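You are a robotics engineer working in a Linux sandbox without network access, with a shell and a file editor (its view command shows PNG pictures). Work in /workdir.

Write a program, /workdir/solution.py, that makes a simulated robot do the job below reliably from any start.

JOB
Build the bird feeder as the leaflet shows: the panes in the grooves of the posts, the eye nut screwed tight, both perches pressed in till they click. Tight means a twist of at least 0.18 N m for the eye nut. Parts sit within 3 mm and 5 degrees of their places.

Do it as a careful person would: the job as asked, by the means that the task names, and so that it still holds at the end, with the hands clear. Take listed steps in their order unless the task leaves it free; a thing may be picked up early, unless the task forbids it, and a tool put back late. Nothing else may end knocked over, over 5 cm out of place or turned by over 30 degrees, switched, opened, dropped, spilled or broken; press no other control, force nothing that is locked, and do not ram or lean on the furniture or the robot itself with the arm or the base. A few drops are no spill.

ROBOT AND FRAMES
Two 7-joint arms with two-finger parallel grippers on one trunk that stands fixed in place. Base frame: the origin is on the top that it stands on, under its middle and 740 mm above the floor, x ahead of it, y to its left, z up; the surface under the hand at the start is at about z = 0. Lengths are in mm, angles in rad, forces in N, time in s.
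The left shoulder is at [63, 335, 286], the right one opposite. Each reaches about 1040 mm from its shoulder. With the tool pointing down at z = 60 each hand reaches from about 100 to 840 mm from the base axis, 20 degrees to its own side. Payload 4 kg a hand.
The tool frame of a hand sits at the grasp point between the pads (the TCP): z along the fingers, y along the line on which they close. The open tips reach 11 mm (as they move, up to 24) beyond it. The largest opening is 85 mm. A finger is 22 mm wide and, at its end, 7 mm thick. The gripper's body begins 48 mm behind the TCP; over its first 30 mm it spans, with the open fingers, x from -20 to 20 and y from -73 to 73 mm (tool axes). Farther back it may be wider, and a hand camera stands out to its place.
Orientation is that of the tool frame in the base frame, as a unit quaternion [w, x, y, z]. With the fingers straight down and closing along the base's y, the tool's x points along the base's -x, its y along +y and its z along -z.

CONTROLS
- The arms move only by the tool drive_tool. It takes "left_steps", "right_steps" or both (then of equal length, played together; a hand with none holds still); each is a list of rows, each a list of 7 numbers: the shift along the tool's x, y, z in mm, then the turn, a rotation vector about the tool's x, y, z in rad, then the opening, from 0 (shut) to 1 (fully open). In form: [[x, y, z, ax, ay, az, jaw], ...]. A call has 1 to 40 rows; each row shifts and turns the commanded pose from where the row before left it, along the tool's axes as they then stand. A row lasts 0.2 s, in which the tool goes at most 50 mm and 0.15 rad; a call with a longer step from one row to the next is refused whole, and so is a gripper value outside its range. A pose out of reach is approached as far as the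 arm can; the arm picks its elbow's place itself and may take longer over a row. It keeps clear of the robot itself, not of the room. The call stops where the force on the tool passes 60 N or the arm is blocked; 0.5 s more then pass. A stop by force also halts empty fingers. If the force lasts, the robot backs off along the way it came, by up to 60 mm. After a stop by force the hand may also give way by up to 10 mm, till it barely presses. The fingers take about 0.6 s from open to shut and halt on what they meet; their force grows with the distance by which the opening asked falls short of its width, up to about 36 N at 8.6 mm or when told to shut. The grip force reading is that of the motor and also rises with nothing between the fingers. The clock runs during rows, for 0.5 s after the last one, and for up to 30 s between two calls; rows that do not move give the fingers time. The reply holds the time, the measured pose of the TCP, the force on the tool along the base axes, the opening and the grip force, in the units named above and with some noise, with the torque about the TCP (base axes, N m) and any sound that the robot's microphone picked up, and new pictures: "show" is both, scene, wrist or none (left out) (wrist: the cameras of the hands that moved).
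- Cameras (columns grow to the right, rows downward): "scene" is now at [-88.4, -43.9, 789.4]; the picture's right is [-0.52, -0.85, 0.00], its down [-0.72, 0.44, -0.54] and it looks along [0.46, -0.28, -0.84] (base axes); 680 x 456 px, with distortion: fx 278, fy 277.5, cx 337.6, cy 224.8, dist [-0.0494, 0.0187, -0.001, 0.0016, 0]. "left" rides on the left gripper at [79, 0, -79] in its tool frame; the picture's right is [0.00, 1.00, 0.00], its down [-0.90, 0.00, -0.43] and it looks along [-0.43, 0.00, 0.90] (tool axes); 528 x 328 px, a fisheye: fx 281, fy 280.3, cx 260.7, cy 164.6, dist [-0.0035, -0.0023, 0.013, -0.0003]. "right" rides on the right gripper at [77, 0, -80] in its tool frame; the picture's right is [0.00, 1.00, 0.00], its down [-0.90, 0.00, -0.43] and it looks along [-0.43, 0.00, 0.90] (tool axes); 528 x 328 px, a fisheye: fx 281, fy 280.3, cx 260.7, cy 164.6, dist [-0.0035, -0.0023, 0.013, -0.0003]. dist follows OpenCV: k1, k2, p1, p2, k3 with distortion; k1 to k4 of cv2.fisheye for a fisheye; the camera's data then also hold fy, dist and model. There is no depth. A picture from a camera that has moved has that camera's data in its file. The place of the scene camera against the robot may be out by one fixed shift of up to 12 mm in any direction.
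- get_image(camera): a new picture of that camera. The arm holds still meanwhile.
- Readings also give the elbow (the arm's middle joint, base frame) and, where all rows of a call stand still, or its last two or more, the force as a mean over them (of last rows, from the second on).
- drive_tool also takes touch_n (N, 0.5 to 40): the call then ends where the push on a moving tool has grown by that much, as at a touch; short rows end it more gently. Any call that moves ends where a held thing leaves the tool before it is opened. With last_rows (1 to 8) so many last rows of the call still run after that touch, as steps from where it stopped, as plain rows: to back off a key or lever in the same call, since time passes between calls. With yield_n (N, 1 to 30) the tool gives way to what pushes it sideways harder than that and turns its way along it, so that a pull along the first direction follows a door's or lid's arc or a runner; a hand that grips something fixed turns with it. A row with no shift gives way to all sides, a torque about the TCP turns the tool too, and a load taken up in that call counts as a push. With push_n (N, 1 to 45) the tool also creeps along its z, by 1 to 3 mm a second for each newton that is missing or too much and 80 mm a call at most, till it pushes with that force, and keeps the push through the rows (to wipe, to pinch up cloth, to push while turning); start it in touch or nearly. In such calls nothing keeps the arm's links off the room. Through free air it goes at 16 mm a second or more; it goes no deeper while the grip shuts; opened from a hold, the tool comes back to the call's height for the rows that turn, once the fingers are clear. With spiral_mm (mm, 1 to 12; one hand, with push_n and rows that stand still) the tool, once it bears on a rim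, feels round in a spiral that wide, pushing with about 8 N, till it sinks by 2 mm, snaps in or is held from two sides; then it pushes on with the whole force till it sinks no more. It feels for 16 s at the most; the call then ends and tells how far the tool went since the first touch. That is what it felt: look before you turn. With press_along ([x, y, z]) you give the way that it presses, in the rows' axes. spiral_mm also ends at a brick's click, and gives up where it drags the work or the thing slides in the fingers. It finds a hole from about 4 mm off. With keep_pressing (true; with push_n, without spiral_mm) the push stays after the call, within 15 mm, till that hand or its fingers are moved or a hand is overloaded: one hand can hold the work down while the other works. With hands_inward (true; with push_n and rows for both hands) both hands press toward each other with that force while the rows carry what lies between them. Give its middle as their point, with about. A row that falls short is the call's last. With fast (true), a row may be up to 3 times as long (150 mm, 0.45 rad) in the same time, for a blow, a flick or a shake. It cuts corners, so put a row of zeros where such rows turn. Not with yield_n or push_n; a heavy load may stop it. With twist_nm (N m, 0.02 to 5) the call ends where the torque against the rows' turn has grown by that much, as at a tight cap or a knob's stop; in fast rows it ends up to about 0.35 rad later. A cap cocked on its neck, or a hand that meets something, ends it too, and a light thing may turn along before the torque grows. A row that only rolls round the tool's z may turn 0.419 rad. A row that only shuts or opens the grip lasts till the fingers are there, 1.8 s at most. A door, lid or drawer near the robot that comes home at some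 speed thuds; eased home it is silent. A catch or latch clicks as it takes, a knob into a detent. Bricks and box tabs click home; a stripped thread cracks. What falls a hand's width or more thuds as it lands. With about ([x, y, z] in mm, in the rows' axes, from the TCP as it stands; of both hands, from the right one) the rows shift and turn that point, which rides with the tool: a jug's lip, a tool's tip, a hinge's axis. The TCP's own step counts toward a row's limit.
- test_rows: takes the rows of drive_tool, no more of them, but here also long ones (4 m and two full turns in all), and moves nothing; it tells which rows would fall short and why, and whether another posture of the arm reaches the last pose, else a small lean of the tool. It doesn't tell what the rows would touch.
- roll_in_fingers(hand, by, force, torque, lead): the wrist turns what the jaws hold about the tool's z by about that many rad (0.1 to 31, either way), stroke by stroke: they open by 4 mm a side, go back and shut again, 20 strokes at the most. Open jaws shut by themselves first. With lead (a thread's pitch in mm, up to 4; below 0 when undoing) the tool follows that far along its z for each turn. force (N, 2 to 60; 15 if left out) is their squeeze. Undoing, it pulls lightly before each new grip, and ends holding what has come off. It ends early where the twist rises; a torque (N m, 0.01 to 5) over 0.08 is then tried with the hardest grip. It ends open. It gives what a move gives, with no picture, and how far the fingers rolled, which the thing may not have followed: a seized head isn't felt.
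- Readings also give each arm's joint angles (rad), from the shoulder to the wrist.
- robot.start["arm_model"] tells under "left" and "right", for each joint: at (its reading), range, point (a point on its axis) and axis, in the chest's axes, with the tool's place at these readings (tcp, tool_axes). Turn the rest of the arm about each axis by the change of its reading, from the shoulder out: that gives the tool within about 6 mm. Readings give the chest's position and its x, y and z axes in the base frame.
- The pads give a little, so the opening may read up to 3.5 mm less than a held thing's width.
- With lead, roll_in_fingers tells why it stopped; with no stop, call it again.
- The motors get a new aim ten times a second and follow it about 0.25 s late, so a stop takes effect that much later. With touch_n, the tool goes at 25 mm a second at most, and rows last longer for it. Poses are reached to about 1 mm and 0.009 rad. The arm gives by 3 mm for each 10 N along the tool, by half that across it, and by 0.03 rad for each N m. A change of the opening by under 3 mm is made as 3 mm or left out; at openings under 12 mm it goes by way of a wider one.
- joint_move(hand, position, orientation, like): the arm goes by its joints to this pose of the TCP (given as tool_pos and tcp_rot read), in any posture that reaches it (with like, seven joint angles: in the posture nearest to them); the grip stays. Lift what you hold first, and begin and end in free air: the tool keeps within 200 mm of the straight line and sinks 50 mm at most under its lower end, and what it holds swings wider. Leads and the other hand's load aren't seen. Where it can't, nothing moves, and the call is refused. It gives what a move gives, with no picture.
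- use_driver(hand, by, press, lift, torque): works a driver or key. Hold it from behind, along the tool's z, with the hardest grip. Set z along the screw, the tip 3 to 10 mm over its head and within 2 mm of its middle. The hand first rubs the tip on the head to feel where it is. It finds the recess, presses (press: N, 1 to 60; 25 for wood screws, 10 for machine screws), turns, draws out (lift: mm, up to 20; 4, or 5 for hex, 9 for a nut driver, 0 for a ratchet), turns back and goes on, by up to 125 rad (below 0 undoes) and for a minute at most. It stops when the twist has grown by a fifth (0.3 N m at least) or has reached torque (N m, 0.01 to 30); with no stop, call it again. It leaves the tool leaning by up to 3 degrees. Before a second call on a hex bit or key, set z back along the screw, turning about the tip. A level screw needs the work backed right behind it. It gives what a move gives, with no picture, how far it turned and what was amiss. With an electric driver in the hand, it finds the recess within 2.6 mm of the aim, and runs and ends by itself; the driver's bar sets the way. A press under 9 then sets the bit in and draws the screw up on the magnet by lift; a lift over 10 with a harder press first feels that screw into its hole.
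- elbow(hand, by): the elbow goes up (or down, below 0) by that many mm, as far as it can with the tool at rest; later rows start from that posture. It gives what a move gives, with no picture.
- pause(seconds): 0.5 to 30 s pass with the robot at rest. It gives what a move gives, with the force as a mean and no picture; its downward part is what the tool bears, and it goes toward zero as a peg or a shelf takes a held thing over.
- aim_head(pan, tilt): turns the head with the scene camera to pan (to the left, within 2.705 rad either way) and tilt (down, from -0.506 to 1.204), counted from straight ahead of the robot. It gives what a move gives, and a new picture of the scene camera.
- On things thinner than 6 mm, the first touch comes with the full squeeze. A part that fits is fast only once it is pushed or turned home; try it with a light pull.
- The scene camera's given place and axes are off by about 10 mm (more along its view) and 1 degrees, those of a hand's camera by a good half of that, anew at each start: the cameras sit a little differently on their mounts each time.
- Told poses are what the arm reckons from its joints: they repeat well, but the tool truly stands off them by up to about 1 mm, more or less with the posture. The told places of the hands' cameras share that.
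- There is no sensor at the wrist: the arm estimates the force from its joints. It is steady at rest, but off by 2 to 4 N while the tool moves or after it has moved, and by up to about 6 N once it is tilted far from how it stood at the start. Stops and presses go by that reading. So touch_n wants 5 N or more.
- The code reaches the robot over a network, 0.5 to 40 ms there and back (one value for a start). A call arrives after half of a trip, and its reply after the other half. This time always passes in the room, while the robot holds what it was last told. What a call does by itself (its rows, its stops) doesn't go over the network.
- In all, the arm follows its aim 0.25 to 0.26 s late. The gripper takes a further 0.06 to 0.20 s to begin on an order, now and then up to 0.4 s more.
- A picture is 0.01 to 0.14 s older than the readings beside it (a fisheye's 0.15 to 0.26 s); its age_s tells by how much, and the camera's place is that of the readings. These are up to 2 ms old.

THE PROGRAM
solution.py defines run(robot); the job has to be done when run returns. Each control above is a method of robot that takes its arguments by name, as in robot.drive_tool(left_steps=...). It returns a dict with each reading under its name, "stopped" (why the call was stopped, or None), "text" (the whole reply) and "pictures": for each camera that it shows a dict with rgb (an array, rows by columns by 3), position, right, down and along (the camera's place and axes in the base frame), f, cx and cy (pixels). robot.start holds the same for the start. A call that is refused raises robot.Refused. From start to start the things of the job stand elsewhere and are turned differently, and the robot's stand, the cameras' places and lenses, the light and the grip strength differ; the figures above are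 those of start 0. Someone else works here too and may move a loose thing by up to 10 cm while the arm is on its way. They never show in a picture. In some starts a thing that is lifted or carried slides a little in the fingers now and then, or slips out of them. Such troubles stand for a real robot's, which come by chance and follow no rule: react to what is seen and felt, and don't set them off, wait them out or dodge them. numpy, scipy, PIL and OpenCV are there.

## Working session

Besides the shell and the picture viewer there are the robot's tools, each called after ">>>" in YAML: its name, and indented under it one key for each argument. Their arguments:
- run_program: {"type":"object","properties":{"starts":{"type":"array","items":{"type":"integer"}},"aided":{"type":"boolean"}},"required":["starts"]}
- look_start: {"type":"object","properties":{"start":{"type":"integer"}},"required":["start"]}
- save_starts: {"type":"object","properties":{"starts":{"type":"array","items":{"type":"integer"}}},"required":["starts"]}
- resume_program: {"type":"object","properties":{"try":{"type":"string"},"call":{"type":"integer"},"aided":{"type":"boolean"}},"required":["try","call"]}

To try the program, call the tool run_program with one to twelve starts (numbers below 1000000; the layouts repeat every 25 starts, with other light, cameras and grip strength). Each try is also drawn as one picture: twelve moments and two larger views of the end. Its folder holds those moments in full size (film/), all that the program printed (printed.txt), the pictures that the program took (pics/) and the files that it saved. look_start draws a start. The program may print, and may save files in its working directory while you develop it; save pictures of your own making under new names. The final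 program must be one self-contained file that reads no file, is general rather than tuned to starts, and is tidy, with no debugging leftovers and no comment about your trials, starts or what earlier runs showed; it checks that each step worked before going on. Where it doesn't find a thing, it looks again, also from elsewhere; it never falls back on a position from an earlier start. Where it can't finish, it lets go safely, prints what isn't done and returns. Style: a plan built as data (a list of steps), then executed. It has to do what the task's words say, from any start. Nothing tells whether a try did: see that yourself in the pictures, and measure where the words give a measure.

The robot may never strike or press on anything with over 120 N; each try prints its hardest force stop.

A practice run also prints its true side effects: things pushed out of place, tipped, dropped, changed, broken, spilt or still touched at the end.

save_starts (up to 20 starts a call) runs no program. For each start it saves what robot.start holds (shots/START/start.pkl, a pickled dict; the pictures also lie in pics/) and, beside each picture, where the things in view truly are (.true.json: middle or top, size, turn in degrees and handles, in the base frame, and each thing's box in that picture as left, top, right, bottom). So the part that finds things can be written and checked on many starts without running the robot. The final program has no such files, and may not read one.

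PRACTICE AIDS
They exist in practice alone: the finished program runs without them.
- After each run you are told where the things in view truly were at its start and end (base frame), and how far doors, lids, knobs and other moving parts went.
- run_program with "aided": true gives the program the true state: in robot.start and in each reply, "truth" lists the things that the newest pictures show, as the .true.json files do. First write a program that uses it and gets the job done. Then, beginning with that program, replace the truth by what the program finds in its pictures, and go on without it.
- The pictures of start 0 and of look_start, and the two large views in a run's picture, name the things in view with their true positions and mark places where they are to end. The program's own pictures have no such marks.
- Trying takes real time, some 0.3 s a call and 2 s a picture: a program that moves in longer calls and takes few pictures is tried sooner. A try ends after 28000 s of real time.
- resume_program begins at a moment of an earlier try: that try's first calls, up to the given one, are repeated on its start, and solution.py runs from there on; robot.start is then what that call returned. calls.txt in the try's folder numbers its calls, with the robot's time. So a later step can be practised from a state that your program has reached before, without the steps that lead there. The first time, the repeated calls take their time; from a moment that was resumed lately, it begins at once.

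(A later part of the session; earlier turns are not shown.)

```bash
cd /workdir; cat src/40_arm.py src/50_bench.py src/55_looking.py
```

```text
# ---------------------------------------------------------------- the arms

class Trouble(Exception):
    """A step did not go as planned."""


class Dropped(Trouble):
    """What the hand held has left it."""


FULL_GAP, UPPER_ARM, FOREARM, WRIST_TO_TCP = 85.0, 421.0, 314.0, 309.5
CAMERA = shift(78, 0, -80) @ turn("y", -25.5) @ turn("z", 90)


def upright(place, yaw):
    """The tool pointing down; at yaw 0 its camera is on the robot's side."""
    return shift(*place) @ turn("z", yaw) @ DOWN


def looking(target, distance, yaw, pitch):
    """The tool's pose for a view of a point, along a heading and so far off the plumb line."""
    camera = turn("z", yaw) @ turn("y", 25.5 - pitch) @ DOWN @ CAMERA
    camera[:3, 3] = target - distance * camera[:3, 2]
    return camera @ inv(CAMERA)


class Arm:
    """Rows count from the pose last asked for, which the arm only comes near: the aim keeps track of it."""

    def __init__(self, robot, side):
        self.robot, self.side = robot, side
        self.shoulder = np.array([60.0, 330.0 if side == "left" else -330.0, 286.0])
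        self.mount, self.first_pictures, self.cast, self.heard = np.zeros(6), [], None, ""
        self.read(robot.start)
        self.aim, self.landings = self.pose, 1
        self.opening = min(self.gap, FULL_GAP)

    def read(self, reply):
        w, x, y, z = reply[f"{self.side}_tcp_rot"]
        self.pose = shift(*reply[f"{self.side}_tool_pos"])
        self.pose[:3, :3] = Rotation.from_quat([x, y, z, w]).as_matrix()
        self.gap = reply[f"{self.side}_finger_gap"]
        self.force = np.array(reply[f"{self.side}_wrist_force"])
        self.moment = np.array(reply[f"{self.side}_moment"])
        self.heard += "".join(line for line in reply["text"].splitlines() if line.startswith("heard"))
        self.reply = reply
        return reply

    def strain(self, tool):
        """How near a pose is to the limits of the arm: 1 is at a limit."""
        along = tool[:3, 2]
        span = tool[:3, 3] - WRIST_TO_TCP * along - self.shoulder
        length = np.linalg.norm(span)
        way = span / length
        ahead = (length ** 2 + UPPER_ARM ** 2 - FOREARM ** 2) / (2 * length)
        elbow = way * ahead + unit(UP - way * way[2]) * np.sqrt(max(UPPER_ARM ** 2 - ahead ** 2, 0))
        forearm = span - elbow
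        bend, roll = angle_between(forearm, along), angle_between(np.cross(along, forearm), tool[:3, 1])
        return max((length - 500) / 228, (450 - length) / 170, (bend - 75) / 38, (45 - bend) / 33, roll / 168)

    def posture(self, tool):
        """Place, lean and yaw, with the yaw counted so that the wrist never turns through its stop."""
        along = tool[:3, 2]
        lean = unit(np.cross(along, UP)) * np.radians(angle_between(-UP, along))
        bearing = heading(tool[:3, 3] - WRIST_TO_TCP * along - self.shoulder)
        yaw = heading(-(twist(np.r_[0, 0, 0, -lean]) @ tool)[:3, 0])
        return np.r_[tool[:3, 3], lean, bearing + (yaw - bearing) % 360]

    def between(self, a, b, step=40.0, swing=8.0):
        """The poses from a to b, in steps of so many mm and degrees at the most."""
        a, b = self.posture(a), self.posture(b)
        change = b - a
        turned = np.degrees(np.linalg.norm(change[3:6])) + abs(change[6])
        count = int(max(np.linalg.norm(change[:3]) / step, turned / swing)) + 1
        return [twist(p[:6]) @ turn("z", p[6]) @ DOWN for p in a + np.outer(np.arange(1, count + 1) / count, change)]

    def play(self, rows, **options):
        """Plays rows of steps with the present opening; returns why they stopped, if they did."""
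        for first in range(0, len(rows), 40):
            batch = [[*map(float, row), float(self.opening / FULL_GAP)] for row in rows[first:first + 40]]
            stopped = self.read(self.robot.drive_tool(**{f"{self.side}_steps": batch}, **options))["stopped"]
            for row in batch:
                self.aim = self.aim @ twist(row)
            if stopped or "push_n" in options or self.error(self.aim) > 4:
                self.aim, self.landings = self.pose, 1
            elif np.any(rows):
                self.landings += 1
                self.aim = blend(self.aim, self.pose, max(1 / self.landings, 0.2))
            if stopped and "left the tool" in stopped:
                raise Dropped("the part slipped out of the fingers")
            if stopped:
                return stopped
        return None

    def follow(self, poses, **options):
        return self.play([untwist(inv(a) @ b) for a, b in zip([self.aim] + poses, poses)], **options)

    def move(self, *goals, step=45.0, **options):
        """Goes through the goals in straight lines, coming to rest at each."""
        poses = [self.aim]
        for goal in goals:
            poses += self.between(poses[-1], goal, step) + [goal]
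        return self.follow(poses[1:], **options)

    def press(self, way, force, rows=3, **options):
        """Creeps along a direction till the hand pushes with this force."""
        return self.play(np.zeros((rows, 6)), push_n=force, press_along=(way @ self.pose[:3, :3]).tolist(), **options)

    def error(self, goal):
        return np.linalg.norm(goal[:3, 3] - self.pose[:3, 3])

    def grip(self, opening):
        self.opening = opening
        self.play(np.zeros((1, 6)))

    def picture(self):
        self.play(np.zeros((1, 6)), show="wrist")
        picture = self.reply["pictures"][self.side]
        if len(self.first_pictures) < 3:
            self.first_pictures.append(picture)
            self.cast = table_tone(self.first_pictures)
        return View(picture, self.pose, self.gap, self.mount, self.cast)


# ---------------------------------------------------------------- what stands where, and ways between it

LEFT, MIDDLE, RIGHT = (535.0, 60.0, 0.0), (525.0, -220.0, 0.0), (525.0, -500.0, 0.0)
PARKED = upright((330, 420, 330), 180)
HUBS = [upright((500, y, z), yaw) for z in (300, 380) for y in (-220, -450, 0) for yaw in (180, 90, 270)]
CLEAR_HEIGHT, GOOD_ROOM, HOVER = 240.0, 6.0, 15.0


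@dataclass(eq=False)
class Part:
    kind: Kind
    pose: np.ndarray
    lost: bool = True           # then its pose only tells where to look first
    seat: np.ndarray = None     # its pose in the floor's frame, once it is built in
    home: np.ndarray = None     # where it was found first
    fast: bool = False          # screwed tight or clicked in

    @property
    def middle(self):
        return apply(self.pose, (self.kind.shape.low + self.kind.shape.high) / 2)


@dataclass(eq=False)
class Target:
    """Where a part is to go: a pose in the frame of the floor or of a board."""
    base: Part
    place: np.ndarray
    entry: float                # how far above that the part begins to engage
    short: float = 0.0          # how far above it the fingers have to let go

    @property
    def pose(self):
        return self.base.pose @ self.place


def backed_off(tool, by=45.0):
    return tool @ shift(z=-by)


class Bench:
    def __init__(self, robot):
        self.arm, self.helper = Arm(robot, "right"), Arm(robot, "left")
        kit = [(FLOORS, 1, MIDDLE), (RACKS, 1, RIGHT), (POSTS, 4, RIGHT), (PANES, 4, RIGHT), (ROOFS, 1, LEFT),
               (CONES, 1, LEFT), (NUTS, 1, LEFT), (BOARDS, 1, LEFT), (PERCHES, 2, LEFT)]
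        self.parts = [Part(kind, shift(*spot)) for kind, count, spot in kit for _ in range(count)]
        self.floor, self.rack, self.board = (self.loose(kind)[0] for kind in (FLOORS, RACKS, BOARDS))
        self.load = self.grip = self.in_hand = self.target = self.unchecked = None
        self.watching = False

    def loose(self, kind):
        return [part for part in self.parts if part.kind is kind and part.seat is None]

    def built(self, kind=None):
        return [part for part in self.parts if kind in (None, part.kind) and part.seat is not None]

    def put(self, part, pose):
        """Notes where a part is; what is built in goes with the floor."""
        part.pose, part.lost = pose, False
        if part.seat is not None:
            part.seat = inv(self.floor.pose) @ pose
        for each in self.built():
            each.pose = self.floor.pose @ each.seat

    def things(self, *without):
        """The shapes and poses of all that is known, but for some parts."""
        if self.load is not None:
            self.load.pose = self.arm.pose @ self.in_hand
        return [(part.kind.shape, part.pose) for part in self.parts
                if not part.lost and part not in without] + [(LEAFLET, np.eye(4))]

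    def obstacles(self, *without):
        return self.things(self.load, *without) + [(hand(self.helper.gap), self.helper.pose)]

    def room(self, tool, gap, obstacles, within, laden=False):
        """The least distance from the hand, and from its load if asked, to the table and the obstacles."""
        for shape, pose in [(hand(gap), tool)] + ([(self.load.kind.shape, tool @ self.in_hand)] if laden else []):
            within = min(within, (shape.skin @ pose[2, :3]).min() + pose[2, 3])
            back = inv(pose)
            for other, where in obstacles:
                if within > -1:
                    within = shape.gap(other, back @ where, within)
        return within

    def route(self, goal, margin):
        """A clear way to a pose: up, across and down; if need be with a step aside at its ends, or through a hub."""
        arm, obstacles = self.arm, self.obstacles()
        limit = max(1.0, arm.strain(arm.aim))

        def room(pose):
            return self.room(pose, arm.gap if self.load else max(arm.gap, arm.opening), obstacles, margin, bool(self.load))

        def clear(a, b, least):
            poses = arm.between(a, b, 15.0, 6.0)
            poses = poses[2::4] + poses[::4] + poses[1::2]
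            return all(arm.strain(pose) <= limit for pose in poses) and all(room(pose) >= least for pose in poses)

        def exits(end, asides):
            """Ways from a pose to the open air: the length of each, and its corners."""
            least = min(room(end) - 2, margin / 2)
            outward = unit((end - self.floor.pose)[:3, 3] * (1, 1, 0))
            for aside in [0 * UP, 70 * outward, -90 * end[:3, 2], -120 * end[:3, 2] * (1, 1, 0)][:1 + 3 * asides]:
                corners = [end] + [shift(*aside) @ end] * bool(aside.any())
                for by in range(0, 330, 30):
                    pose = raised(corners[-1], by)
                    if not clear(raised(pose, -30) if by else end, pose, least):
                        break
                    if room(pose) >= 0.8 * margin:
                        yield by + 2 * np.linalg.norm(aside), corners + [pose] * (by > 0)

        for asides in (False, True):
            ends = list(exits(arm.aim, asides)), list(exits(goal, asides))
            for (_, out), (_, back) in sorted(itertools.product(*ends), key=lambda pair: pair[0][0] + pair[1][0])[:300]:
                if clear(out[-1], back[-1], 0.75 * margin):
                    return out[1:] + back[::-1]
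        for hub in HUBS:
            out, back = (next((way for _, way in ways if clear(way[-1], hub, 0.75 * margin)), None) for ways in ends)
            if out and back:
                return out[1:] + [hub] + back[::-1]
        return None

    def travel(self, goal):
        arm = self.arm
        route = self.route(goal, 14.0) or self.route(goal, 6.0)
        if route is None:
            raise Trouble("no clear way for the hand")
        stopped = arm.move(*route, step=30.0 if self.load else 45.0)
        if not stopped and 1.5 < arm.error(goal) < 15:
            stopped = arm.move(goal)
        if stopped or arm.error(goal) > 5:
            raise Trouble(f"the hand did not get where it was sent ({stopped})")

    def hang(self):
        """How far the load hangs under the fingertips."""
        if self.load is None:
            return 0.0
        return max(self.arm.pose[2, 3] - 24 - apply(self.arm.pose @ self.in_hand, self.load.kind.shape.skin)[:, 2].min(), 0)

    def rise(self):
        """Goes straight up till the hand and its load clear the top of the rod, as far as that is free."""
        arm, obstacles = self.arm, self.obstacles()
        least = min(self.room(arm.aim, arm.gap, obstacles, 8.0) - 2, 3.0)
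        goal = arm.aim
        while goal[2, 3] < CLEAR_HEIGHT + self.hang() and arm.strain(raised(goal, 10)) < 0.98 \
                and self.room(raised(goal, 10), arm.gap, obstacles, 8.0) >= least:
            goal = raised(goal, 10)
        if goal is not arm.aim:
            arm.move(goal, step=25.0)

    def park(self):
        if self.helper.error(PARKED) > 20:
            self.helper.move(raised(self.helper.aim, 80 * self.watching), PARKED)
        self.watching = False

    def watch(self):
        """Sets the left hand where its camera sees the feeder from the side, if the right hand leaves it room."""
        post = looking(self.floor.pose[:3, 3] + (0, 0, 120), 330, -52, 74)
        if not self.watching or self.helper.error(post) > 25:
            obstacles = self.things() + [(hand(self.arm.gap), self.arm.pose)]
            if min(self.room(raised(post, by), FULL_GAP, obstacles, 25.0) for by in (0, 80)) < 25:
                return self.park()
            self.watching = True
            if self.helper.move(raised(post, 80), post):
                self.park()


# ---------------------------------------------------------------- keeping track of the parts

FLAT = (4, 4, 0.7, 0.1, 0.1, 3)


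def views_round(bench, spot, distance, pitch):
    """Pictures of a place from three sides, as far as the hand gets there."""
    arm, views = bench.arm, []
    bearing, slant = heading(np.subtract(spot, arm.shoulder)), CHANCE.uniform(-8, 8)
    for yaw in (60, 180, 300)[::1 if arm.posture(arm.pose)[6] < bearing + 180 else -1]:
        tools = [looking(np.array(spot), distance + farther, bearing + yaw + slant + aside, pitch + steeper)
                 for farther in (0, 50) for steeper in (0, 12, -12) for aside in (0, 30, -30)]
        for tool in sorted(tools, key=lambda tool: arm.strain(tool) > 0.95)[:8]:
            if arm.strain(tool) <= 0.95 and bench.route(tool, 14.0):
                bench.travel(tool)
                views.append(arm.picture())
                break
    if len(views) < 2:
        raise Trouble("the hand cannot get where it would see enough")
    return views


def look_over(bench, spot):
    """Pictures of a place from high up. Loose things that are not where they were count as lost."""
    bench.park()
    bench.rise()
    views = views_round(bench, (*spot[:2], 0), 360 + bench.hang(), 22)
    for part in bench.parts:
        near = np.linalg.norm((part.middle - spot)[:2]) < 130
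        if near and part.seat is None and part is not bench.load and not part.lost:
            part.lost = not confirm(bench, part, views)
    return views


def confirm(bench, part, views, *trials):
    """Whether the pictures show a part; if so its pose is mended. Each trial gives a slack and poses to start from."""
    others = bench.things(part, *(bench.built() if part is bench.floor and part.lost else ()))
    best = (None, 0.0)
    for slack, poses in trials or [((3, 1, 1) if part.kind.grips else (4, 0.7, 0.1), [part.pose])]:
        if best[1] < QUITE_SURE:
            best = max(best, recognise(part.kind, poses, views, slack, others), key=lambda found: found[1])
    pose, sure = best
    note("seen", part, pose, sure, views)
    if sure >= SURE:
        bench.put(part, nearest_turn(part.kind, pose, part.pose))
    return sure >= SURE


def nearest_turn(kind, pose, like):
    return max((pose @ spin for spin in kind.turns), key=lambda each: np.trace(like[:3, :3].T @ each[:3, :3]))


def holders(bench, kind, part):
    """The places in the rack that a part of this kind comes in, but for those that others take up."""
    places = {POSTS: [shift(x, y, RACK_TOP - TENON) for x, y in rack_holes()],
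              PANES: [shift(x, y, BOARD_TOP) @ turn("z", 90) for x, y in pane_slots()]}.get(kind, [])
    taken = [other.pose[:3, 3] for other in bench.loose(kind) if other is not part and not other.lost]
    return [place for place in places
            if all(np.linalg.norm((bench.rack.pose @ place)[:3, 3] - other) > 12 for other in taken)]


def free_seats(bench, kind):
    """Those farthest from the rack come first."""
    taken = [true_seat(part)[:3, 3] for part in bench.built(kind)]
    seats = [seat for seat in kind.seats if not any(np.allclose(seat[:3, 3], other) for other in taken)]
    seats.sort(key=lambda seat: -(bench.floor.pose @ seat)[1, 3])
    return [Target(bench.floor, seat, kind.entry) for seat in seats]


def locate(bench, part, views, spot):
    """Whether the pictures of a place show a lost part: in a holder or a seat, standing elsewhere, or fallen."""
    kind, new = part.kind, part.home is None
    likely = [bench.rack.pose @ place @ turn("x", lean) for place in holders(bench, kind, part)
              for lean in ((-3, 3) if kind is PANES else (0,))]
    likely += [] if new else [part.pose] + [target.pose for target in free_seats(bench, kind)]
    others = bench.things(*(bench.built() if part is bench.floor else ()))
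    standing = ((3, 2, 0.5) if kind.grips else (3, 0.3, 0.1), guesses(kind, views, others, spot, 220, tumbled=False))
    fallen = ((3, 3, 3), guesses(kind, views, others, spot, 200, tumbled=True))
    return confirm(bench, part, views, ((1.5, 1, 1), likely), *[standing] * new, *[fallen] * bool(kind.grips))


def find_parts(bench):
    """Looks for all that is lost: first where it is likeliest, then all along the table."""
    looks = []
    while any(part.lost for part in bench.parts):
        part = next(part for part in bench.parts if part.lost)
        for spot in [part.middle] + sorted((LEFT, MIDDLE, RIGHT), key=lambda spot: abs(spot[1] - part.middle[1])):
            spot = np.clip(spot, (430, -620, 0), (620, 150, 0))
            if all(np.linalg.norm(spot - seen) > 50 for seen, _ in looks):
                looks.append((spot, look_over(bench, spot)))
            spot, views = min(looks, key=lambda look: np.linalg.norm(look[0] - spot))
            if locate(bench, part, views, spot):
                break
        else:
            raise Trouble(f"the {part.kind.name} is not to be seen")
        if part.home is None and part.kind.grips:
            part.home = part.pose
        elif part.kind.grips and part.pose[2, 2] < 0.98:
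            part.lost = not confirm(bench, part, views_round(bench, part.middle, 190 + bench.hang(), 25),
                                    ((2, 2, 2), [part.pose]))
            if part.lost:
                raise Trouble(f"the {part.kind.name} is not where it seemed to be")


def calibrate(bench):
    """Finds the floor, and from views of it all round, where the right hand's camera truly sits."""
    arm, floor, slack = bench.arm, bench.floor, (10, 10, 0.1, 0.05, 0.05, 4)
    bench.rise()
    views, poses = views_round(bench, (*floor.pose[:2, 3], 0), 360, 22), []
    for view in views:
        rough = guesses(FLOORS, [view], bench.things(floor), floor.pose[:3, 3], 250, tumbled=False)
        pose, sure = recognise(FLOORS, rough, [view], (5, 8, 0.5), bench.things(floor))
        poses += [nearest_turn(FLOORS, pose, np.eye(4))] if sure >= SURE else []
    if poses:
        floor.pose = shift(*np.mean(poses, axis=0)[:2, 3]) @ turn("z", heading(poses[-1][:3, 0]))
    if len(poses) < len(views) or apart(FLOORS, poses[0], poses[-1]) > 45:
        raise Trouble("the floor is not clearly seen")
    bench.put(floor, fit_mount(FLOOR, floor.pose, views, slack, bench.things(floor), poses)[0])

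    def beside_rod(yaw):
        return shift(*floor.pose[:3, 3]) @ turn("z", yaw) @ upright((45, 0, 125), 0)

    yaws = (50, 140, 230, 320)[::1 if arm.posture(arm.pose)[6] < 180 else -1]
    bench.travel(raised(beside_rod(yaws[0]), 120))
    for last, yaw in zip((None, yaws[0]) + yaws[:-1], yaws[:1] + yaws):
        if last is not None:
            arm.follow([beside_rod(each) for each in np.linspace(last, yaw, 13)] if last != yaw
                       else arm.between(arm.aim, beside_rod(yaw)))
        views.append(arm.picture())
        if fit(FLOOR, floor.pose, views[-1:], (2, 2, 2, 0.5, 0.5, 1), bench.things(floor))[1] < 0.7:
            raise Trouble("the floor has moved")
    pose, share = fit_mount(FLOOR, floor.pose, views, slack, bench.things(floor), [floor.pose] * len(views))
    note("mount", arm.mount[:3], np.degrees(arm.mount[3:]), share)
    if share < 0.8:
        raise Trouble("the views of the floor do not agree")
    bench.put(floor, pose)


def feeder(bench):
    """The floor and all that is built on it as one shape, in the floor's frame."""
    whole = Shape().add(FLOOR, np.eye(4))
    for part in bench.built():
        whole.add(part.kind.shape, part.seat)
    return whole


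def sight(bench, base):
    """New pictures of the floor or a board, whose pose is mended. The left camera joins in if it is watching:
    it learns its own place from the feeder."""
    views = [bench.arm.picture()]
    with_it = bench.built() if base is bench.floor else []
    shape, others = feeder(bench) if with_it else base.kind.shape, bench.things(base, *with_it)
    pose, share = fit(shape, base.pose, views, FLAT, others)
    note("seen", base, pose, share, views)
    if share < SURE:
        base.lost = True
        raise Trouble(f"the {base.kind.name} is not where it was")
    bench.put(base, pose)
    if bench.watching and base is bench.floor:
        view, others = bench.helper.picture(), others + [(hand(bench.arm.gap), bench.arm.pose)]
        for slack in [(1.5, 1.5, 1.5, 0.3, 0.3, 0.3)] * bool(view.mount.any()) + [(9, 9, 9, 0.8, 0.8, 0.8)] * 2:
            seen, share = fit(shape, pose, [view], slack, others, pivot=shift(*apply(pose, (0, 0, 70))))
            note("side", view.n, share, untwist(inv(pose) @ seen)[:3])
            if share >= 0.7:
                view.mount[:] = untwist(inv(view.told) @ pose @ inv(seen) @ view.camera)
                return views + [view]
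    return views


def gauge_posts(bench, views):
    """Mends how the posts lean in their sockets."""
    for post in bench.built(POSTS):
        others = bench.things(post) + [(hand(bench.arm.gap), bench.arm.pose)]
        pose, share = fit(POST, post.pose, views, (0.1, 0.1, 0.2, 1.2, 1.2, 0.7), others, post.pose @ shift(z=TENON))
        if share >= SURE:
            bench.put(post, pose)
    note("leans", [lean_of(post) for post in bench.built(POSTS)])


def true_seat(part):
    """The seat that a built part is meant to have."""
    seat = min(part.kind.seats, key=lambda seat: np.linalg.norm(seat[:3, 3] - part.seat[:3, 3]))
    return nearest_turn(part.kind, seat, part.seat)


def lean_of(post):
    """How far the top of a post stands off its place, along the floor's x and y."""
    return (apply(post.seat, (0, 0, POST_LENGTH)) - apply(true_seat(post), (0, 0, POST_LENGTH)))[:2]


def sight_from_above(bench, spot):
    """Looks down on a place at the feeder from over the rod."""
    arm = bench.arm
    yaw = arm.posture(arm.pose)[6]
    tools = [shift(*spot[:2]) @ turn("z", yaw + more) @ upright((23, 0, height), 0)
             for height in (CLEAR_HEIGHT, CLEAR_HEIGHT + 40) for more in (0, 30, -30, 70, -70)]
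    obstacles = bench.obstacles()
    bench.travel(next((tool for tool in tools if arm.strain(tool) < 0.93
                       and bench.room(tool, arm.opening, obstacles, 13.0) > 12), tools[-1]))
    return sight(bench, bench.floor)
```

```bash
cd /workdir; cat src/60_handling.py src/70_steps.py src/72_nut.py src/80_plan.py
```

```text
# ---------------------------------------------------------------- taking a part and setting it in

def suitability(bench, tool, grip, obstacles, rise, at_least):
    """The room that a grip has at a pose and on its way there, less a toll for an awkward posture."""
    tool = backed_off(tool, 2.0 * grip.feel)
    strain = max(bench.arm.strain(pose) for pose in (tool, backed_off(tool), raised(tool, rise), raised(tool, rise + 100)))
    toll = 8 * max(strain - 0.6, 0) + 0.02 * angle_between(tool[:3, 2], -UP)
    way = [(tool, grip.opening), (tool, grip.width), (backed_off(tool, 20), grip.opening), (backed_off(tool), grip.opening)]
    room = GOOD_ROOM if strain < 0.95 else 0.0
    for pose, gap in way + [(raised(tool, share * rise), grip.width) for share in (0.3, 0.6, 1)]:
        if room > max(at_least + toll, 0.5):
            room = bench.room(pose, gap, obstacles, room)
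    return room - toll if room > max(at_least + toll, 0.5) else -np.inf


def best_turn(bench, part, pose, grip, rise, at_least):
    """Among the turns of a part that make no difference, the one that suits a grip best: its merit and pose."""
    obstacles, best = bench.obstacles(part), (at_least, None)
    for each in sorted((pose @ spin for spin in part.kind.turns), key=lambda each: (each @ grip.pose)[2, 2]):
        if (each @ grip.pose)[2, 2] < 0.1:
            merit = suitability(bench, each @ grip.pose, grip, obstacles, rise, best[0])
            best = (merit, each) if merit > best[0] else best
    return best


def best_target(bench, part, grip, targets, at_least=-np.inf):
    """The target that suits a grip best, with its merit. Earlier ones are liked better."""
    best = (at_least, None)
    for rank, target in enumerate(targets):
        for short in np.arange(0, part.kind.slides * (target.base is bench.floor) + 1, 6):
            toll, rise = 0.05 * short + 0.3 * rank, target.entry + HOVER - short
            if GOOD_ROOM - toll > best[0] < 0.5 * GOOD_ROOM:
                merit, pose = best_turn(bench, part, raised(target.pose, short), grip, rise, best[0] + toll)
                if pose is not None:
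                    place = inv(target.base.pose) @ raised(pose, -short)
                    best = (merit - toll, Target(target.base, place, target.entry, short))
    return best


def homes(bench, part):
    """Other places where a part can be set down to be taken afresh. A perch can lie on the slots of the panes."""
    kind = part.kind
    if kind.slender:
        places = [place @ spin for place in holders(bench, kind, part) for spin in spins(4 if kind is POSTS else 1)]
        targets = [Target(bench.rack, place, RACK_TOP - place[2, 3]) for place in places]
    elif kind is PERCHES:
        targets = [Target(bench.rack, shift(x, 0, BAR_TOP + 4.5) @ turn("z", 90), 0.0) for x in (SLOTS_FAR, SLOTS_NEAR)]
    else:
        targets = [Target(bench.board, inv(bench.board.pose) @ part.home @ spin, 0.0)
                   for spin in spins(8 if kind is NUTS else 1)]
    standing = [other.pose for other in bench.loose(kind) if other is not bench.load and not other.lost]
    return [target for target in targets if all(apart(kind, target.pose, pose) > 8 for pose in standing)]


def choose_grip(bench, part, to_seat):
    """A grip that takes a part and sets it in a seat, or at a home: the grip, the turn of the part that it is meant
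    for, and the target."""
    kind, best = part.kind, (-np.inf, None)
    targets = free_seats(bench, kind) if to_seat else homes(bench, part)
    for grip in kind.grips if to_seat else [*kind.grips, *kind.spare_grips]:
        here, pose = best_turn(bench, part, part.pose, grip, 30.0, best[0] + 0.1)
        if pose is not None:
            there, target = best_target(bench, part, grip, targets, best[0] + 0.1)
            best = (min(here, there), (grip, pose, target)) if target else best
        if best[0] > 0.5 * GOOD_ROOM:
            break
    note("grip", best[0], *(best[1] and (best[1][1] @ best[1][0].pose, best[1][2].pose @ best[1][0].pose, best[1][2].short) or ()))
    return best[1]


def pick(bench, part, to_seat):
    """Takes a part up after a close look at it; False if no grip fits."""
    arm = bench.arm
    for _ in range(4):
        choice = choose_grip(bench, part, to_seat)
        if choice is None:
            return False
        grip, planned, target = choice
        part.pose, arm.opening = planned, max(grip.opening, min(arm.opening, 40))
        above, views = backed_off(planned @ grip.pose), []
        if part.kind is PANES and planned[2, 2] > 0.9:
            bench.travel(min((raised(above, 10) @ turn("z", 35 * side) for side in SIDES), key=arm.strain))
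            views.append(arm.picture())
        bench.travel(above)
        arm.opening = grip.opening
        if not confirm(bench, part, views or [arm.picture()], ((3, 0.5, 1), [part.pose])):
            part.lost = True
            raise Trouble(f"the {part.kind.name} is not where it was seen")
        turned = twist(np.r_[0, 0, 0, untwist(inv(planned) @ part.pose)[3:] * part.kind.tells])
        part.pose = shift(*(part.pose - planned)[:3, 3]) @ planned @ turned
        if apart(part.kind, planned, part.pose) < 5:
            break
    tool = part.pose @ grip.pose
    stopped = arm.move(backed_off(tool, 35), backed_off(tool, 14), step=15.0)
    stopped = stopped or arm.move(backed_off(tool, -3.0 * grip.feel), step=1.5 if grip.feel else 4.0, touch_n=6)
    if stopped and grip.feel:
        arm.move(raised(arm.aim, 1.2))
    if arm.error(tool) < 6:
        arm.grip(0)
    note("gripped", arm.gap, untwist(inv(tool) @ arm.pose)[:3])
    if abs(arm.gap - grip.width) > 2.5:
        arm.grip(grip.opening)
        arm.move(backed_off(arm.aim), step=10.0)
        part.lost = True
        raise Trouble(f"the fingers missed the {part.kind.name}")
    bench.load, bench.grip, bench.in_hand, bench.target, arm.heard = part, grip, inv(grip.pose), target, ""
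    arm.move(raised(arm.aim, 30), step=8.0)
    return True


def gauge_load(bench, views):
    """Finds how the load sits in the fingers: nearly as it did, or slid between the pads."""
    arm, part, shape = bench.arm, bench.load, bench.load.kind.shape
    others = bench.things(part) + [(hand(arm.gap), arm.pose)]
    found = [fit(shape, part.pose, views, slack, others, pivot=arm.pose @ shift(z=15))
             for slack in ((0.8, 0.6, 0.8, 0.4, 0.7, 0.4), (6, 0.6, 6, 0.4, 6, 0.4))]
    kept, slid = (support(shape, pose, views, others) for pose, _ in found)
    pose, share = found[int(slid > kept + 1 + 0.08 * abs(kept))]
    sure = sureness(shape, pose, share, views[:1], others) if not part.kind.slender else share
    note("held", part, pose, sure, views, kept, slid)
    if sure >= SURE:
        bench.in_hand = inv(arm.pose) @ pose
    return sure >= SURE


def mouth_of(bench):
    """Where the load should be as it begins to engage: a pane goes by the tops of its two posts."""
    target = bench.target
    pose = raised(target.pose, target.entry)
    if bench.load.kind is PANES and target.base is bench.floor:
        posts = sorted(bench.built(POSTS), key=lambda post: np.linalg.norm((post.seat - target.place)[:2, 3]))[:2]
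        tops = sorted(apply(inv(target.place) @ post.seat, (0, 0, POST_LENGTH)).tolist() for post in posts)
        pose = pose @ shift(*np.mean(tops, axis=0)[:2]) @ turn("z", heading(np.subtract(tops[1], tops[0])))
    return pose


def sight_in(bench):
    """Brings the load just above its target, going by pictures of both."""
    arm, part, base = bench.arm, bench.load, bench.target.base

    def hover():
        return raised(mouth_of(bench), HOVER) @ inv(bench.in_hand)

    for _ in range(4):
        if abs(arm.gap - bench.grip.width) > 2.5:
            raise Dropped(f"the {part.kind.name} is no longer between the pads")
        bench.travel(hover())
        if part.kind.slender and base is bench.floor:
            bench.watch()
        views = sight(bench, base)
        if part.kind is PANES and base is bench.floor:
            gauge_posts(bench, views)
        if gauge_load(bench, views) and np.abs(apply(hover() @ bench.in_hand, part.kind.shape.skin)
                                               - apply(arm.pose @ bench.in_hand, part.kind.shape.skin)).max() < 3:
            return True
    return False


def lower(bench):
    """Lowers the load into its target by touch; if it does not get there, lifts it out again and says so."""
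    arm, kind, target = bench.arm, bench.load.kind, bench.target
    goal, mouth = (pose @ inv(bench.in_hand) for pose in (target.pose, mouth_of(bench)))

    def height():
        return arm.pose[2, 3] - goal[2, 3]

    arm.move(raised(mouth, 4), step=10.0)
    stopped = arm.move(raised(mouth, -min(7, target.entry - target.short) if target.short else -7), step=1.5, touch_n=6)
    note("entered", bool(stopped), height(), arm.force)
    if stopped and height() > max(target.entry - 5, 2) and kind is not PANES:
        arm.press(-UP, 8, spiral_mm=3)
        note("spiral", height(), arm.pose[:3, 3] - goal[:3, 3])
        goal = shift(*(arm.pose - goal)[:2, 3]) @ goal
    if height() < max(target.entry - 3, 2):
        if height() > target.short + 12:
            arm.move(raised(goal, target.short + 8 * (not target.short)), step=5.0, touch_n=8)
        if not target.short:
            arm.move(raised(goal, -8), step=1.5, touch_n=6)
        if not target.short and height() > 1.2:
            arm.press(-UP, 14)
        note("lowered", height(), arm.force)
        if -3 < height() - target.short < 2:
            return True
    arm.move(shift(*(arm.aim - mouth)[:2, 3]) @ raised(mouth, HOVER), step=12.0)
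    return False


def let_go(bench):
    arm, part, target = bench.arm, bench.load, bench.target
    arm.grip(bench.grip.opening)
    bench.load, part.pose = None, target.pose
    if target.base is bench.floor:
        part.seat, bench.unchecked = target.place, part
    arm.move(backed_off(arm.aim, 35), step=12.0)


def place(bench):
    """Sets the load in its target. If that fails again and again, its next target is its home."""
    part = bench.load
    for _ in range(3):
        if sight_in(bench) and lower(bench):
            return let_go(bench)
    home = best_target(bench, part, Grip(inv(bench.in_hand), bench.grip.width, bench.grip.opening), homes(bench, part))[1]
    bench.target = home or bench.target
    raise Trouble(f"the {part.kind.name} does not go in")


def is_seated(bench, part):
    """Whether a part is as near to a seat as it has to be."""
    offs = [untwist(inv(nearest_turn(part.kind, bench.floor.pose @ seat, part.pose)) @ part.pose) for seat in part.kind.seats]
    return any(np.abs(off[:3]).max() < 2.5 and np.degrees(np.abs(off[3:] * part.kind.tells)).max() < 4 for off in offs)


def inspect(bench):
    """Checks that the part set in last is in its seat; if not, it counts as lost."""
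    part = bench.unchecked
    views = sight_from_above(bench, part.middle if part.kind is PERCHES else bench.floor.middle)
    seen = confirm(bench, part, views, ((1.5, 1.5, 0.7), [part.pose]))
    note("inspected", seen, untwist(inv(true_seat(part)) @ part.seat) * (1, 1, 1, 57, 57, 57))
    bench.unchecked = None
    if not seen or not is_seated(bench, part):
        part.seat, part.lost = None, True
        raise Trouble(f"the {part.kind.name} does not seem to sit as it should")
    if part.kind.slender:
        gauge_posts(bench, views)


# ---------------------------------------------------------------- the steps

def straighten(bench):
    """Pushes leaning posts upright with the side of the shut fingers."""
    arm = bench.arm
    for _ in range(3):
        pushes = [(post, axis, lean) for post in bench.built(POSTS)
                  for axis, lean in enumerate(lean_of(post)) if abs(lean) > 1.4]
        for post, axis, lean in pushes:
            way = -np.sign(lean) * bench.floor.pose[:3, axis]
            top = apply(bench.floor.pose @ true_seat(post), (0, 0, POST_LENGTH + fingertip(0) - 9))
            aside = bench.floor.pose[:3, 1 - axis] * lean_of(post)[1 - axis]
            ends = [upright(top + aside - way * (POST_HALF + 10.7), heading(way) + yaw) for yaw in (0, 180)]
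            end = min(ends, key=arm.strain)
            start = shift(*(-way * (abs(lean) + 5))) @ end
            if min(bench.room(tool, 0, bench.obstacles(post), 2.0) for tool in (start, end)) > 1:
                arm.grip(0)
                bench.travel(start)
                note("push", axis, lean, arm.move(end, step=1.5, touch_n=10), arm.force)
                arm.move(start, raised(start, 20), step=10.0)
        if not pushes:
            return
        gauge_posts(bench, sight_from_above(bench, bench.floor.middle))


def install(bench, kind, count):
    """Sees to it that so many parts of a kind are in their seats."""
    for _ in range(4):
        find_parts(bench)
        if bench.unchecked:
            inspect(bench)
        for part in bench.loose(kind):
            if part is not bench.load and is_seated(bench, part):
                part.seat = inv(bench.floor.pose) @ part.pose
        if len(bench.built(kind)) >= count:
            return
        if bench.load is None:
            if kind in (PANES, ROOFS):
                straighten(bench)
            parts = sorted(bench.loose(kind), key=lambda part: (part.pose[2, 2] > 0.98,
                                                                np.linalg.norm(part.middle - bench.floor.middle)))
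            if not kind.slender:
                bench.park()
            if not any(pick(bench, part, to_seat) for to_seat in (True, False) for part in parts):
                raise Trouble(f"no grip fits the {kind.name}")
        place(bench)
    raise Trouble(f"the {kind.name} is not in yet")


def click_in(bench):
    """Presses the perches that lie in their notches with the shut fingertips, harder and harder till they snap."""
    arm = bench.arm
    for perch in bench.built(PERCHES):
        if not perch.fast and "snap" not in arm.heard:
            seat = bench.floor.pose @ min(PERCHES.seats, key=lambda seat: np.linalg.norm((seat - perch.seat)[:3, 3]))
            obstacles, best = bench.obstacles(perch), (-np.inf, None)
            for roll, spin, lean, x in itertools.product((0, 15, -15, 30, -30), spins(2), (0, 30, -30, 42, -42, 55, -55),
                                                         (0, 15, -15, 30, -30)):
                tips = hold((x, 0, PERCH_RADIUS), lean=lean, reach=reach_for(0, 0, lean))
                tool, toll = seat @ spin @ turn("x", roll) @ tips, 0.15 * abs(roll)
                merit = suitability(bench, tool, Grip(tips, 0, 0), obstacles, 10.0, best[0] + toll) - toll
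                best = (merit, tool) if merit > best[0] else best
            if best[1] is None:
                raise Trouble("the fingertips do not get at the perch")
            note("press", *best)
            arm.grip(0)
            bench.travel(raised(best[1], 10))
            note("touch", arm.move(raised(best[1], -5), step=1.5, touch_n=6), (arm.pose - best[1])[:3, 3])
            for force in (15, 25, 35, 45):
                if "snap" not in arm.heard and arm.error(best[1]) < 5:
                    arm.press(-UP, force)
                    note("pressed", force, (arm.pose - best[1])[:3, 3], arm.force)
            arm.move(raised(best[1], 10), step=3.0)
            if "snap" not in arm.heard:
                bench.unchecked = perch
                raise Trouble("the perch did not click")
        perch.fast = True


def withdraw(bench):
    bench.park()
    bench.rise()


def screw_on(bench):
    arm = bench.arm
    find_parts(bench)
    bench.park()
    part = next(part for part in bench.parts if part.kind is NUTS)
    if bench.load is None:
        pick(bench, part, True)
    target = bench.target
    tool = target.pose @ inv(bench.in_hand)
    target.place = target.place @ turn("z", 325 - arm.posture(tool)[6])
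    note("sight", sight_in(bench))
    goal = target.pose @ inv(bench.in_hand)
    arm.move(raised(goal, 10), step=10.0)
    note("touch", arm.move(raised(goal, -4), step=1.0, touch_n=6), (arm.pose - goal)[:3, 3], arm.force)
    arm.press(-UP, 8)
    note("pressed", (arm.pose - goal)[:3, 3], arm.force)
    arm.picture(); note("truth", str([t for t in DEV['truth'] or [] if 'nut' in t['name']]))
    for stroke in range(18):
        angle = np.radians(arm.posture(arm.pose)[6] - 90)
        rows = int(angle / 0.2) + 1
        before = arm.moment
        stopped = arm.play([(0, 0, 0, 0, 0, angle / rows)] * rows, push_n=8, twist_nm=0.25)
        note("stroke", stroke, str(stopped), (arm.pose - goal)[:3, 3], arm.posture(arm.pose)[6], arm.force, str(before), str(arm.moment), arm.gap)
        if stopped:
            arm.play(np.zeros((3, 6))); note("rest", arm.force, str(arm.moment), arm.reply["text"].replace("\n", " | ")[:700])
            break
        arm.grip(38)
        if stroke % 3 == 0:
            arm.picture(); note("truth", str([t for t in DEV['truth'] or [] if 'nut' in t['name'] or 'floor' in t['name']]))
        back = shift(*(goal - arm.pose)[:2, 3]) @ arm.pose @ turn("z", -180)
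        arm.follow([blend(arm.aim, arm.aim @ turn("z", -179), k / 9) for k in range(1, 10)] + [back])
        arm.grip(0)
    let_go(bench)
    note("open", str(arm.moment))
    arm.picture(); note("truth", str([t for t in DEV['truth'] or [] if 'nut' in t['name'] or 'floor' in t['name']]))
    bench.unchecked = None


# ---------------------------------------------------------------- the plan

PLAN = [
    ("move the left hand aside", Bench.park),
    ("find the floor", calibrate),
    ("find the other parts", find_parts),
    ("set the seed cone over the rod", install, CONES, 1),
    *((f"set post {count} in its socket", install, POSTS, count) for count in (1, 2, 3, 4)),
    *((f"slide pane {count} into its grooves", install, PANES, count) for count in (1, 2, 3, 4)),
    ("set the roof on", install, ROOFS, 1),
    ("screw the eye nut tight", screw_on),
    ("lay perch 1 in its notches", install, PERCHES, 1),
    ("press perch 1 in", click_in),
    ("lay perch 2 in its notches", install, PERCHES, 2),
    ("press perch 2 in", click_in),
    ("take the hands away", withdraw),
]
ATTEMPTS = 6


def carry_out(bench, title, action, *arguments):
    for _ in range(ATTEMPTS):
        try:
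            action(bench, *arguments)
            return True
        except Trouble as trouble:
            print(f"{title}: {trouble}")
            if isinstance(trouble, Dropped) and bench.load:
                bench.things()
                bench.load.lost, bench.load = True, None
    return False


def run(robot):
    bench = Bench(robot)
    for number, step in enumerate(PLAN):
        if not carry_out(bench, *step):
            print("Not done:", "; ".join(title for title, *_ in PLAN[number:-1]))
            return
    print("The bird feeder is built.")
```

```bash
cd /workdir; cat devtail.py devstate.py vv.py mock.py ed.py; ls; ls runs
```

```text
# ---- DEV
import pickle, time as _time, builtins, traceback
DEV = dict(n=0, calls=0, truth=None, t=0, step=0)
np.set_printoptions(precision=2, suppress=True, linewidth=200)
_LOG = open('log.txt', 'w')
def log(*a): builtins.print(*a, file=_LOG, flush=True)
def print(*a): log('!!', *a); builtins.print(*a)
def ps(T): return '%s %s' % (T[:3, 3].round(2), Rotation.from_matrix(T[:3, :3]).as_euler('xyz', degrees=True).round(1))
def note(what, *a):
    if what in ("seen", "held"):
        part, pose, share, views = a[:4]
        if pose is None: return log('   %s %s: none' % (what, part.kind.name))
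        d = untwist(inv(part.pose) @ nearest_turn(part.kind, pose, part.pose))
        return log('   %s %s v%s %.2f moved %s %s -> %s' % (what, part.kind.name, [v.n for v in views], share, d[:3], np.degrees(d[3:]).round(1), ps(pose)), *np.round(a[4:], 1))
    log('  ', what, *[ps(x) if getattr(x, 'shape', 0) == (4, 4) else np.array(x).round(1).tolist() if isinstance(x, list) else round(x, 2) if isinstance(x, float) else x for x in a])
class Spy:
    def __init__(s, r): s._r = r; s.start = r.start; s.Refused = r.Refused
    def __getattr__(s, k):
        f = getattr(s._r, k)
        def g(**kw):
            o = f(**kw); DEV['calls'] += 1; DEV['t'] = o.get('t', DEV.get('t'))
            if o.get('truth'): DEV['truth'] = o['truth']
            x = [l for l in o['text'].split('\n') if any(w in l.lower() for w in ('sound', 'heard', 'click', 'thud', 'stop', 'short'))]
            x = [l for l in x if 'changed by as much as was asked' not in l]
            if x: log('      [%d t%.0f]' % (DEV['calls'], DEV['t']), ' | '.join(x))
            return o
        return g
_picture = Arm.picture
def _pic(self):
    v = _picture(self); v.n = DEV['n']; DEV['n'] += 1
    pickle.dump(dict(pic=self.reply['pictures'][self.side], tool=v.tool, gap=v.gap, mount=self.mount.copy(), cast=self.cast, truth=self.reply.get('truth'), call=DEV['calls'], side=self.side, state=state(DEV['bench'])), open('v%03d.pkl' % v.n, 'wb'))
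    return v
Arm.picture = _pic
DEVSTATE
def run(robot):
    robot = Spy(robot); bench = DEV['bench'] = Bench(robot)
    first = 0
    if STATE is not None:
        s = pickle.loads(STATE); restore(bench, s); first = s['step']; DEV.update(calls=s['calls'], n=s['n'])
    try:
        for i, step in list(enumerate(PLAN))[first:LAST]:
            DEV['step'] = i
            log('STEP', i, step[0], 'after call', DEV['calls'], 't', DEV.get('t'), 'cpu %.0f' % _time.process_time())
            pickle.dump(dict(state=state(bench)), open('s%02d.pkl' % i, 'wb'))
            if not carry_out(bench, *step):
                print('GAVE UP at', i, step[0]); bench.arm.picture(); break
        else:
            DEV['step'] = i + 1; pickle.dump(dict(state=state(bench)), open('s%02d.pkl' % (i + 1), 'wb')); print('END after call', DEV['calls'], 'cpu %.0f' % _time.process_time())
    except Exception:
        log(traceback.format_exc()); builtins.print('CRASH', traceback.format_exc()[-600:])
ALL = [FLOORS, CONES, POSTS, PANES, ROOFS, NUTS, PERCHES, RACKS, BOARDS]
def state(b):
    b.things(); ix = lambda p: None if p is None else b.parts.index(p); cp = lambda x: None if x is None else x.copy(); t = b.target
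    return dict(parts=[(ALL.index(p.kind), p.pose.copy(), cp(p.seat)) for p in b.parts if not p.lost], all=[(p.pose.copy(), p.lost, cp(p.seat), cp(p.home)) for p in b.parts],
                load=ix(b.load), in_hand=b.in_hand, unchecked=ix(b.unchecked), watching=b.watching, grip=b.grip and (b.grip.pose, b.grip.width, b.grip.opening, b.grip.feel), target=t and (ix(t.base), t.place, t.entry, t.short),
                arms=[(a.mount.copy(), a.cast, a.opening, a.aim, a.landings, a.pose, a.gap) for a in (b.arm, b.helper)], fast=[p.fast for p in b.parts], heard=b.arm.heard, calls=DEV['calls'], n=DEV['n'], step=DEV['step'])
def restore(b, s):
    for p, q in zip(b.parts, s['all']): p.pose, p.lost, p.seat, p.home = q
    at = lambda i: None if i is None else b.parts[i]
    for p, f in zip(b.parts, s.get('fast', ())): p.fast = f
    b.arm.heard = s.get('heard', '')
    b.load, b.in_hand, b.unchecked, b.watching = at(s['load']), s['in_hand'], at(s['unchecked']), s['watching']
    b.grip = s['grip'] and Grip(*s['grip']); b.target = s['target'] and Target(at(s['target'][0]), *s['target'][1:])
    for a, q in zip((b.arm, b.helper), s['arms']):
        a.mount[:], a.cast, a.opening, a.aim, a.landings, a.pose, a.gap = q
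        if a.cast is not None: a.first_pictures = [None] * 3
from dev import *
ALL = [FLOORS, CONES, POSTS, PANES, ROOFS, NUTS, PERCHES, RACKS, BOARDS]
def lv(run,n):
    f=glob.glob('/workdir/runs/%03d_*/v%03d.pkl'%(run,n))[0] if isinstance(run,int) else glob.glob('/workdir/runs/%s/v%03d.pkl'%(run,n))[0]
    d=ld(f); v=View(d['pic'],d['tool'],d['gap'],d['mount'],d['cast'] if d.get('cast') is not None else table_tone([d['pic']])); v.d=d; s=d['state']
    v.items=[(ALL[k].shape,p) for k,p,q in s['parts']] if s else []; v.fix=[]
    v.load=s and s['load']; v.n=n
    return v
def raw(v,sc=1,label=True):
    im=cv2.resize(v.rgb[:,:,::-1].clip(0,255).astype(np.uint8),None,fx=sc,fy=sc,interpolation=cv2.INTER_CUBIC)
    if label: cv2.putText(im,str(v.n),(4,14),0,0.5,(0,255,255),1)
    return im
if __name__=='__main__':
    run=sys.argv[1]; run=int(run) if run.isdigit() else run; sc=float(sys.argv[2]); ims=[]
    for a in sys.argv[3:]:
        v=lv(run,int(a.rstrip('o')))
        ims.append(show(v,v.items+v.fix,sc,crop=False) if a.endswith('o') else raw(v,sc))
    sheet(ims)
from tr import *
DEV=dict(calls=0,n=0,step=0)
exec(open('/workdir/devstate.py').read())
import dev
def note(what,*a):
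    if VERB[0]: print('  ',what,*[ps(x) if getattr(x,'shape',0)==(4,4) else x if not isinstance(x,(Part,list)) else '' for x in a])
VERB=[True]; dev.note=note
class R0:
    start=ld('/workdir/shots/0/start.pkl')
def bench_of(d):
    b=Bench(R0); restore(b,d['state']); return b
def truth_bench(s):
    V,T=load(s); b=Bench(R0); K=dict(floor=FLOORS,cone=CONES,post=POSTS,pane=PANES,roof=ROOFS,nut=NUTS,perch=PERCHES,rack=RACKS,tray=BOARDS)
    for k,P in T:
        p=[p for p in b.parts if p.kind is K[k] and p.lost][0]; p.pose=p.home=P; p.lost=False
    b.helper.pose=b.helper.aim=PARKED; b.arm.pose=b.arm.aim=V[13].tool
    return b
def go(b,T):
    t=time.time(); r=b.route(T,14.0); m=14
    if r is None: r=b.route(T,6.0); m=6
    lifts=None if r is None else (round(r[0][2,3]-b.arm.aim[2,3]) if len(r)>1 else 0,len(r))
    b.arm.pose=b.arm.aim=T; return '%s m%d %.1fs'%(lifts,m,time.time()-t)
def simulate(b,kind,part=None):
    parts=[part] if part else sorted(b.loose(kind),key=lambda p:np.linalg.norm(p.middle-b.floor.middle)); t=time.time()
    part,c=next(((p,c) for ts in (True,False) for p in parts for c in [choose_grip(b,p,ts)] if c),(None,None)); t=time.time()-t
    if c is None: return 'NO GRIP'
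    g,P,tg=c; part.pose=P; b.arm.opening=b.arm.gap=g.opening; o=[go(b,backed_off(P@g.pose))]
    b.load,b.grip,b.in_hand,b.target=part,g,inv(g.pose),tg; b.arm.gap=g.width; b.arm.pose=b.arm.aim=raised(P@g.pose,30)
    o.append(go(b,raised(mouth_of(b),HOVER)@g.pose)); b.load=None; part.pose=tg.pose
    if tg.base is b.floor: part.seat=tg.place
    b.arm.gap=g.opening; b.arm.pose=b.arm.aim=backed_off(raised(tg.pose,tg.short)@g.pose,35)
    return 'g%d %.1fs %s x%.0f short %d %s'%(([*kind.grips,*kind.spare_grips]).index(g),t,'seat' if tg.base is b.floor else 'HOME',tg.pose[0,3],tg.short,' '.join(o))
if __name__=='__main__':
    VERB[0]=len(sys.argv)==2
    for s in ([int(a) for a in sys.argv[1:]] or S12):
        b=truth_bench(s); print('start',s)
        for kind in [CONES]+[POSTS]*4+[PANES]*4+[ROOFS,NUTS,PERCHES,PERCHES]:
            b.helper.pose=looking(b.floor.pose[:3,3]+(0,0,120),330,-52,74) if kind.slender else PARKED
            r=simulate(b,kind)
            if VERB[0] or 'None' in r or 'NO' in r or 'HOME' in r or 'm6' in r: print(kind.name,r)
def sub(p,a,b):
    p='/workdir/src/'+p if '/' not in p else p
    s=open(p).read(); assert s.count(a)==1,(p,s.count(a),a); open(p,'w').write(s.replace(a,b))
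def cut(p,a,b,new):
    p='/workdir/src/'+p; s=open(p).read(); i=s.index(a); j=s.index(b,i) if b else len(s); open(p,'w').write(s[:i]+new+s[j:])
ba0.py
ba1.py
build.py
c1.py
c2.py
c3.py
cal0.pkl
colours.pkl
delta0_L.npy
delta0_R.npy
dev.py
devstate.py
devtail.py
dims.py
e1.py
e2.py
e3.py
ed.py
geo.py
lay.py
lib0.py
m2.py
m3.py
mock.py
mont.py
mounts12.pkl
old
pics
runs
shots
solution.py
src
start0
t1.py
t2.py
t3.py
t4.py
t5.py
t6.py
t7.py
t8.py
tr.py
v
vv.py
x1.py
x2.py
002_start1
004_start0
005_start0
006_start0
007_start0
008_start0
009_start0
010_start1
010_start2
010_start3
011_start2
012_start10
012_start13
012_start17
012_start20
012_start22
012_start24
012_start3
012_start4
012_start5
012_start6
012_start7
012_start8
013_start0
014_start4
014_start5
015_start6
015_start8
```

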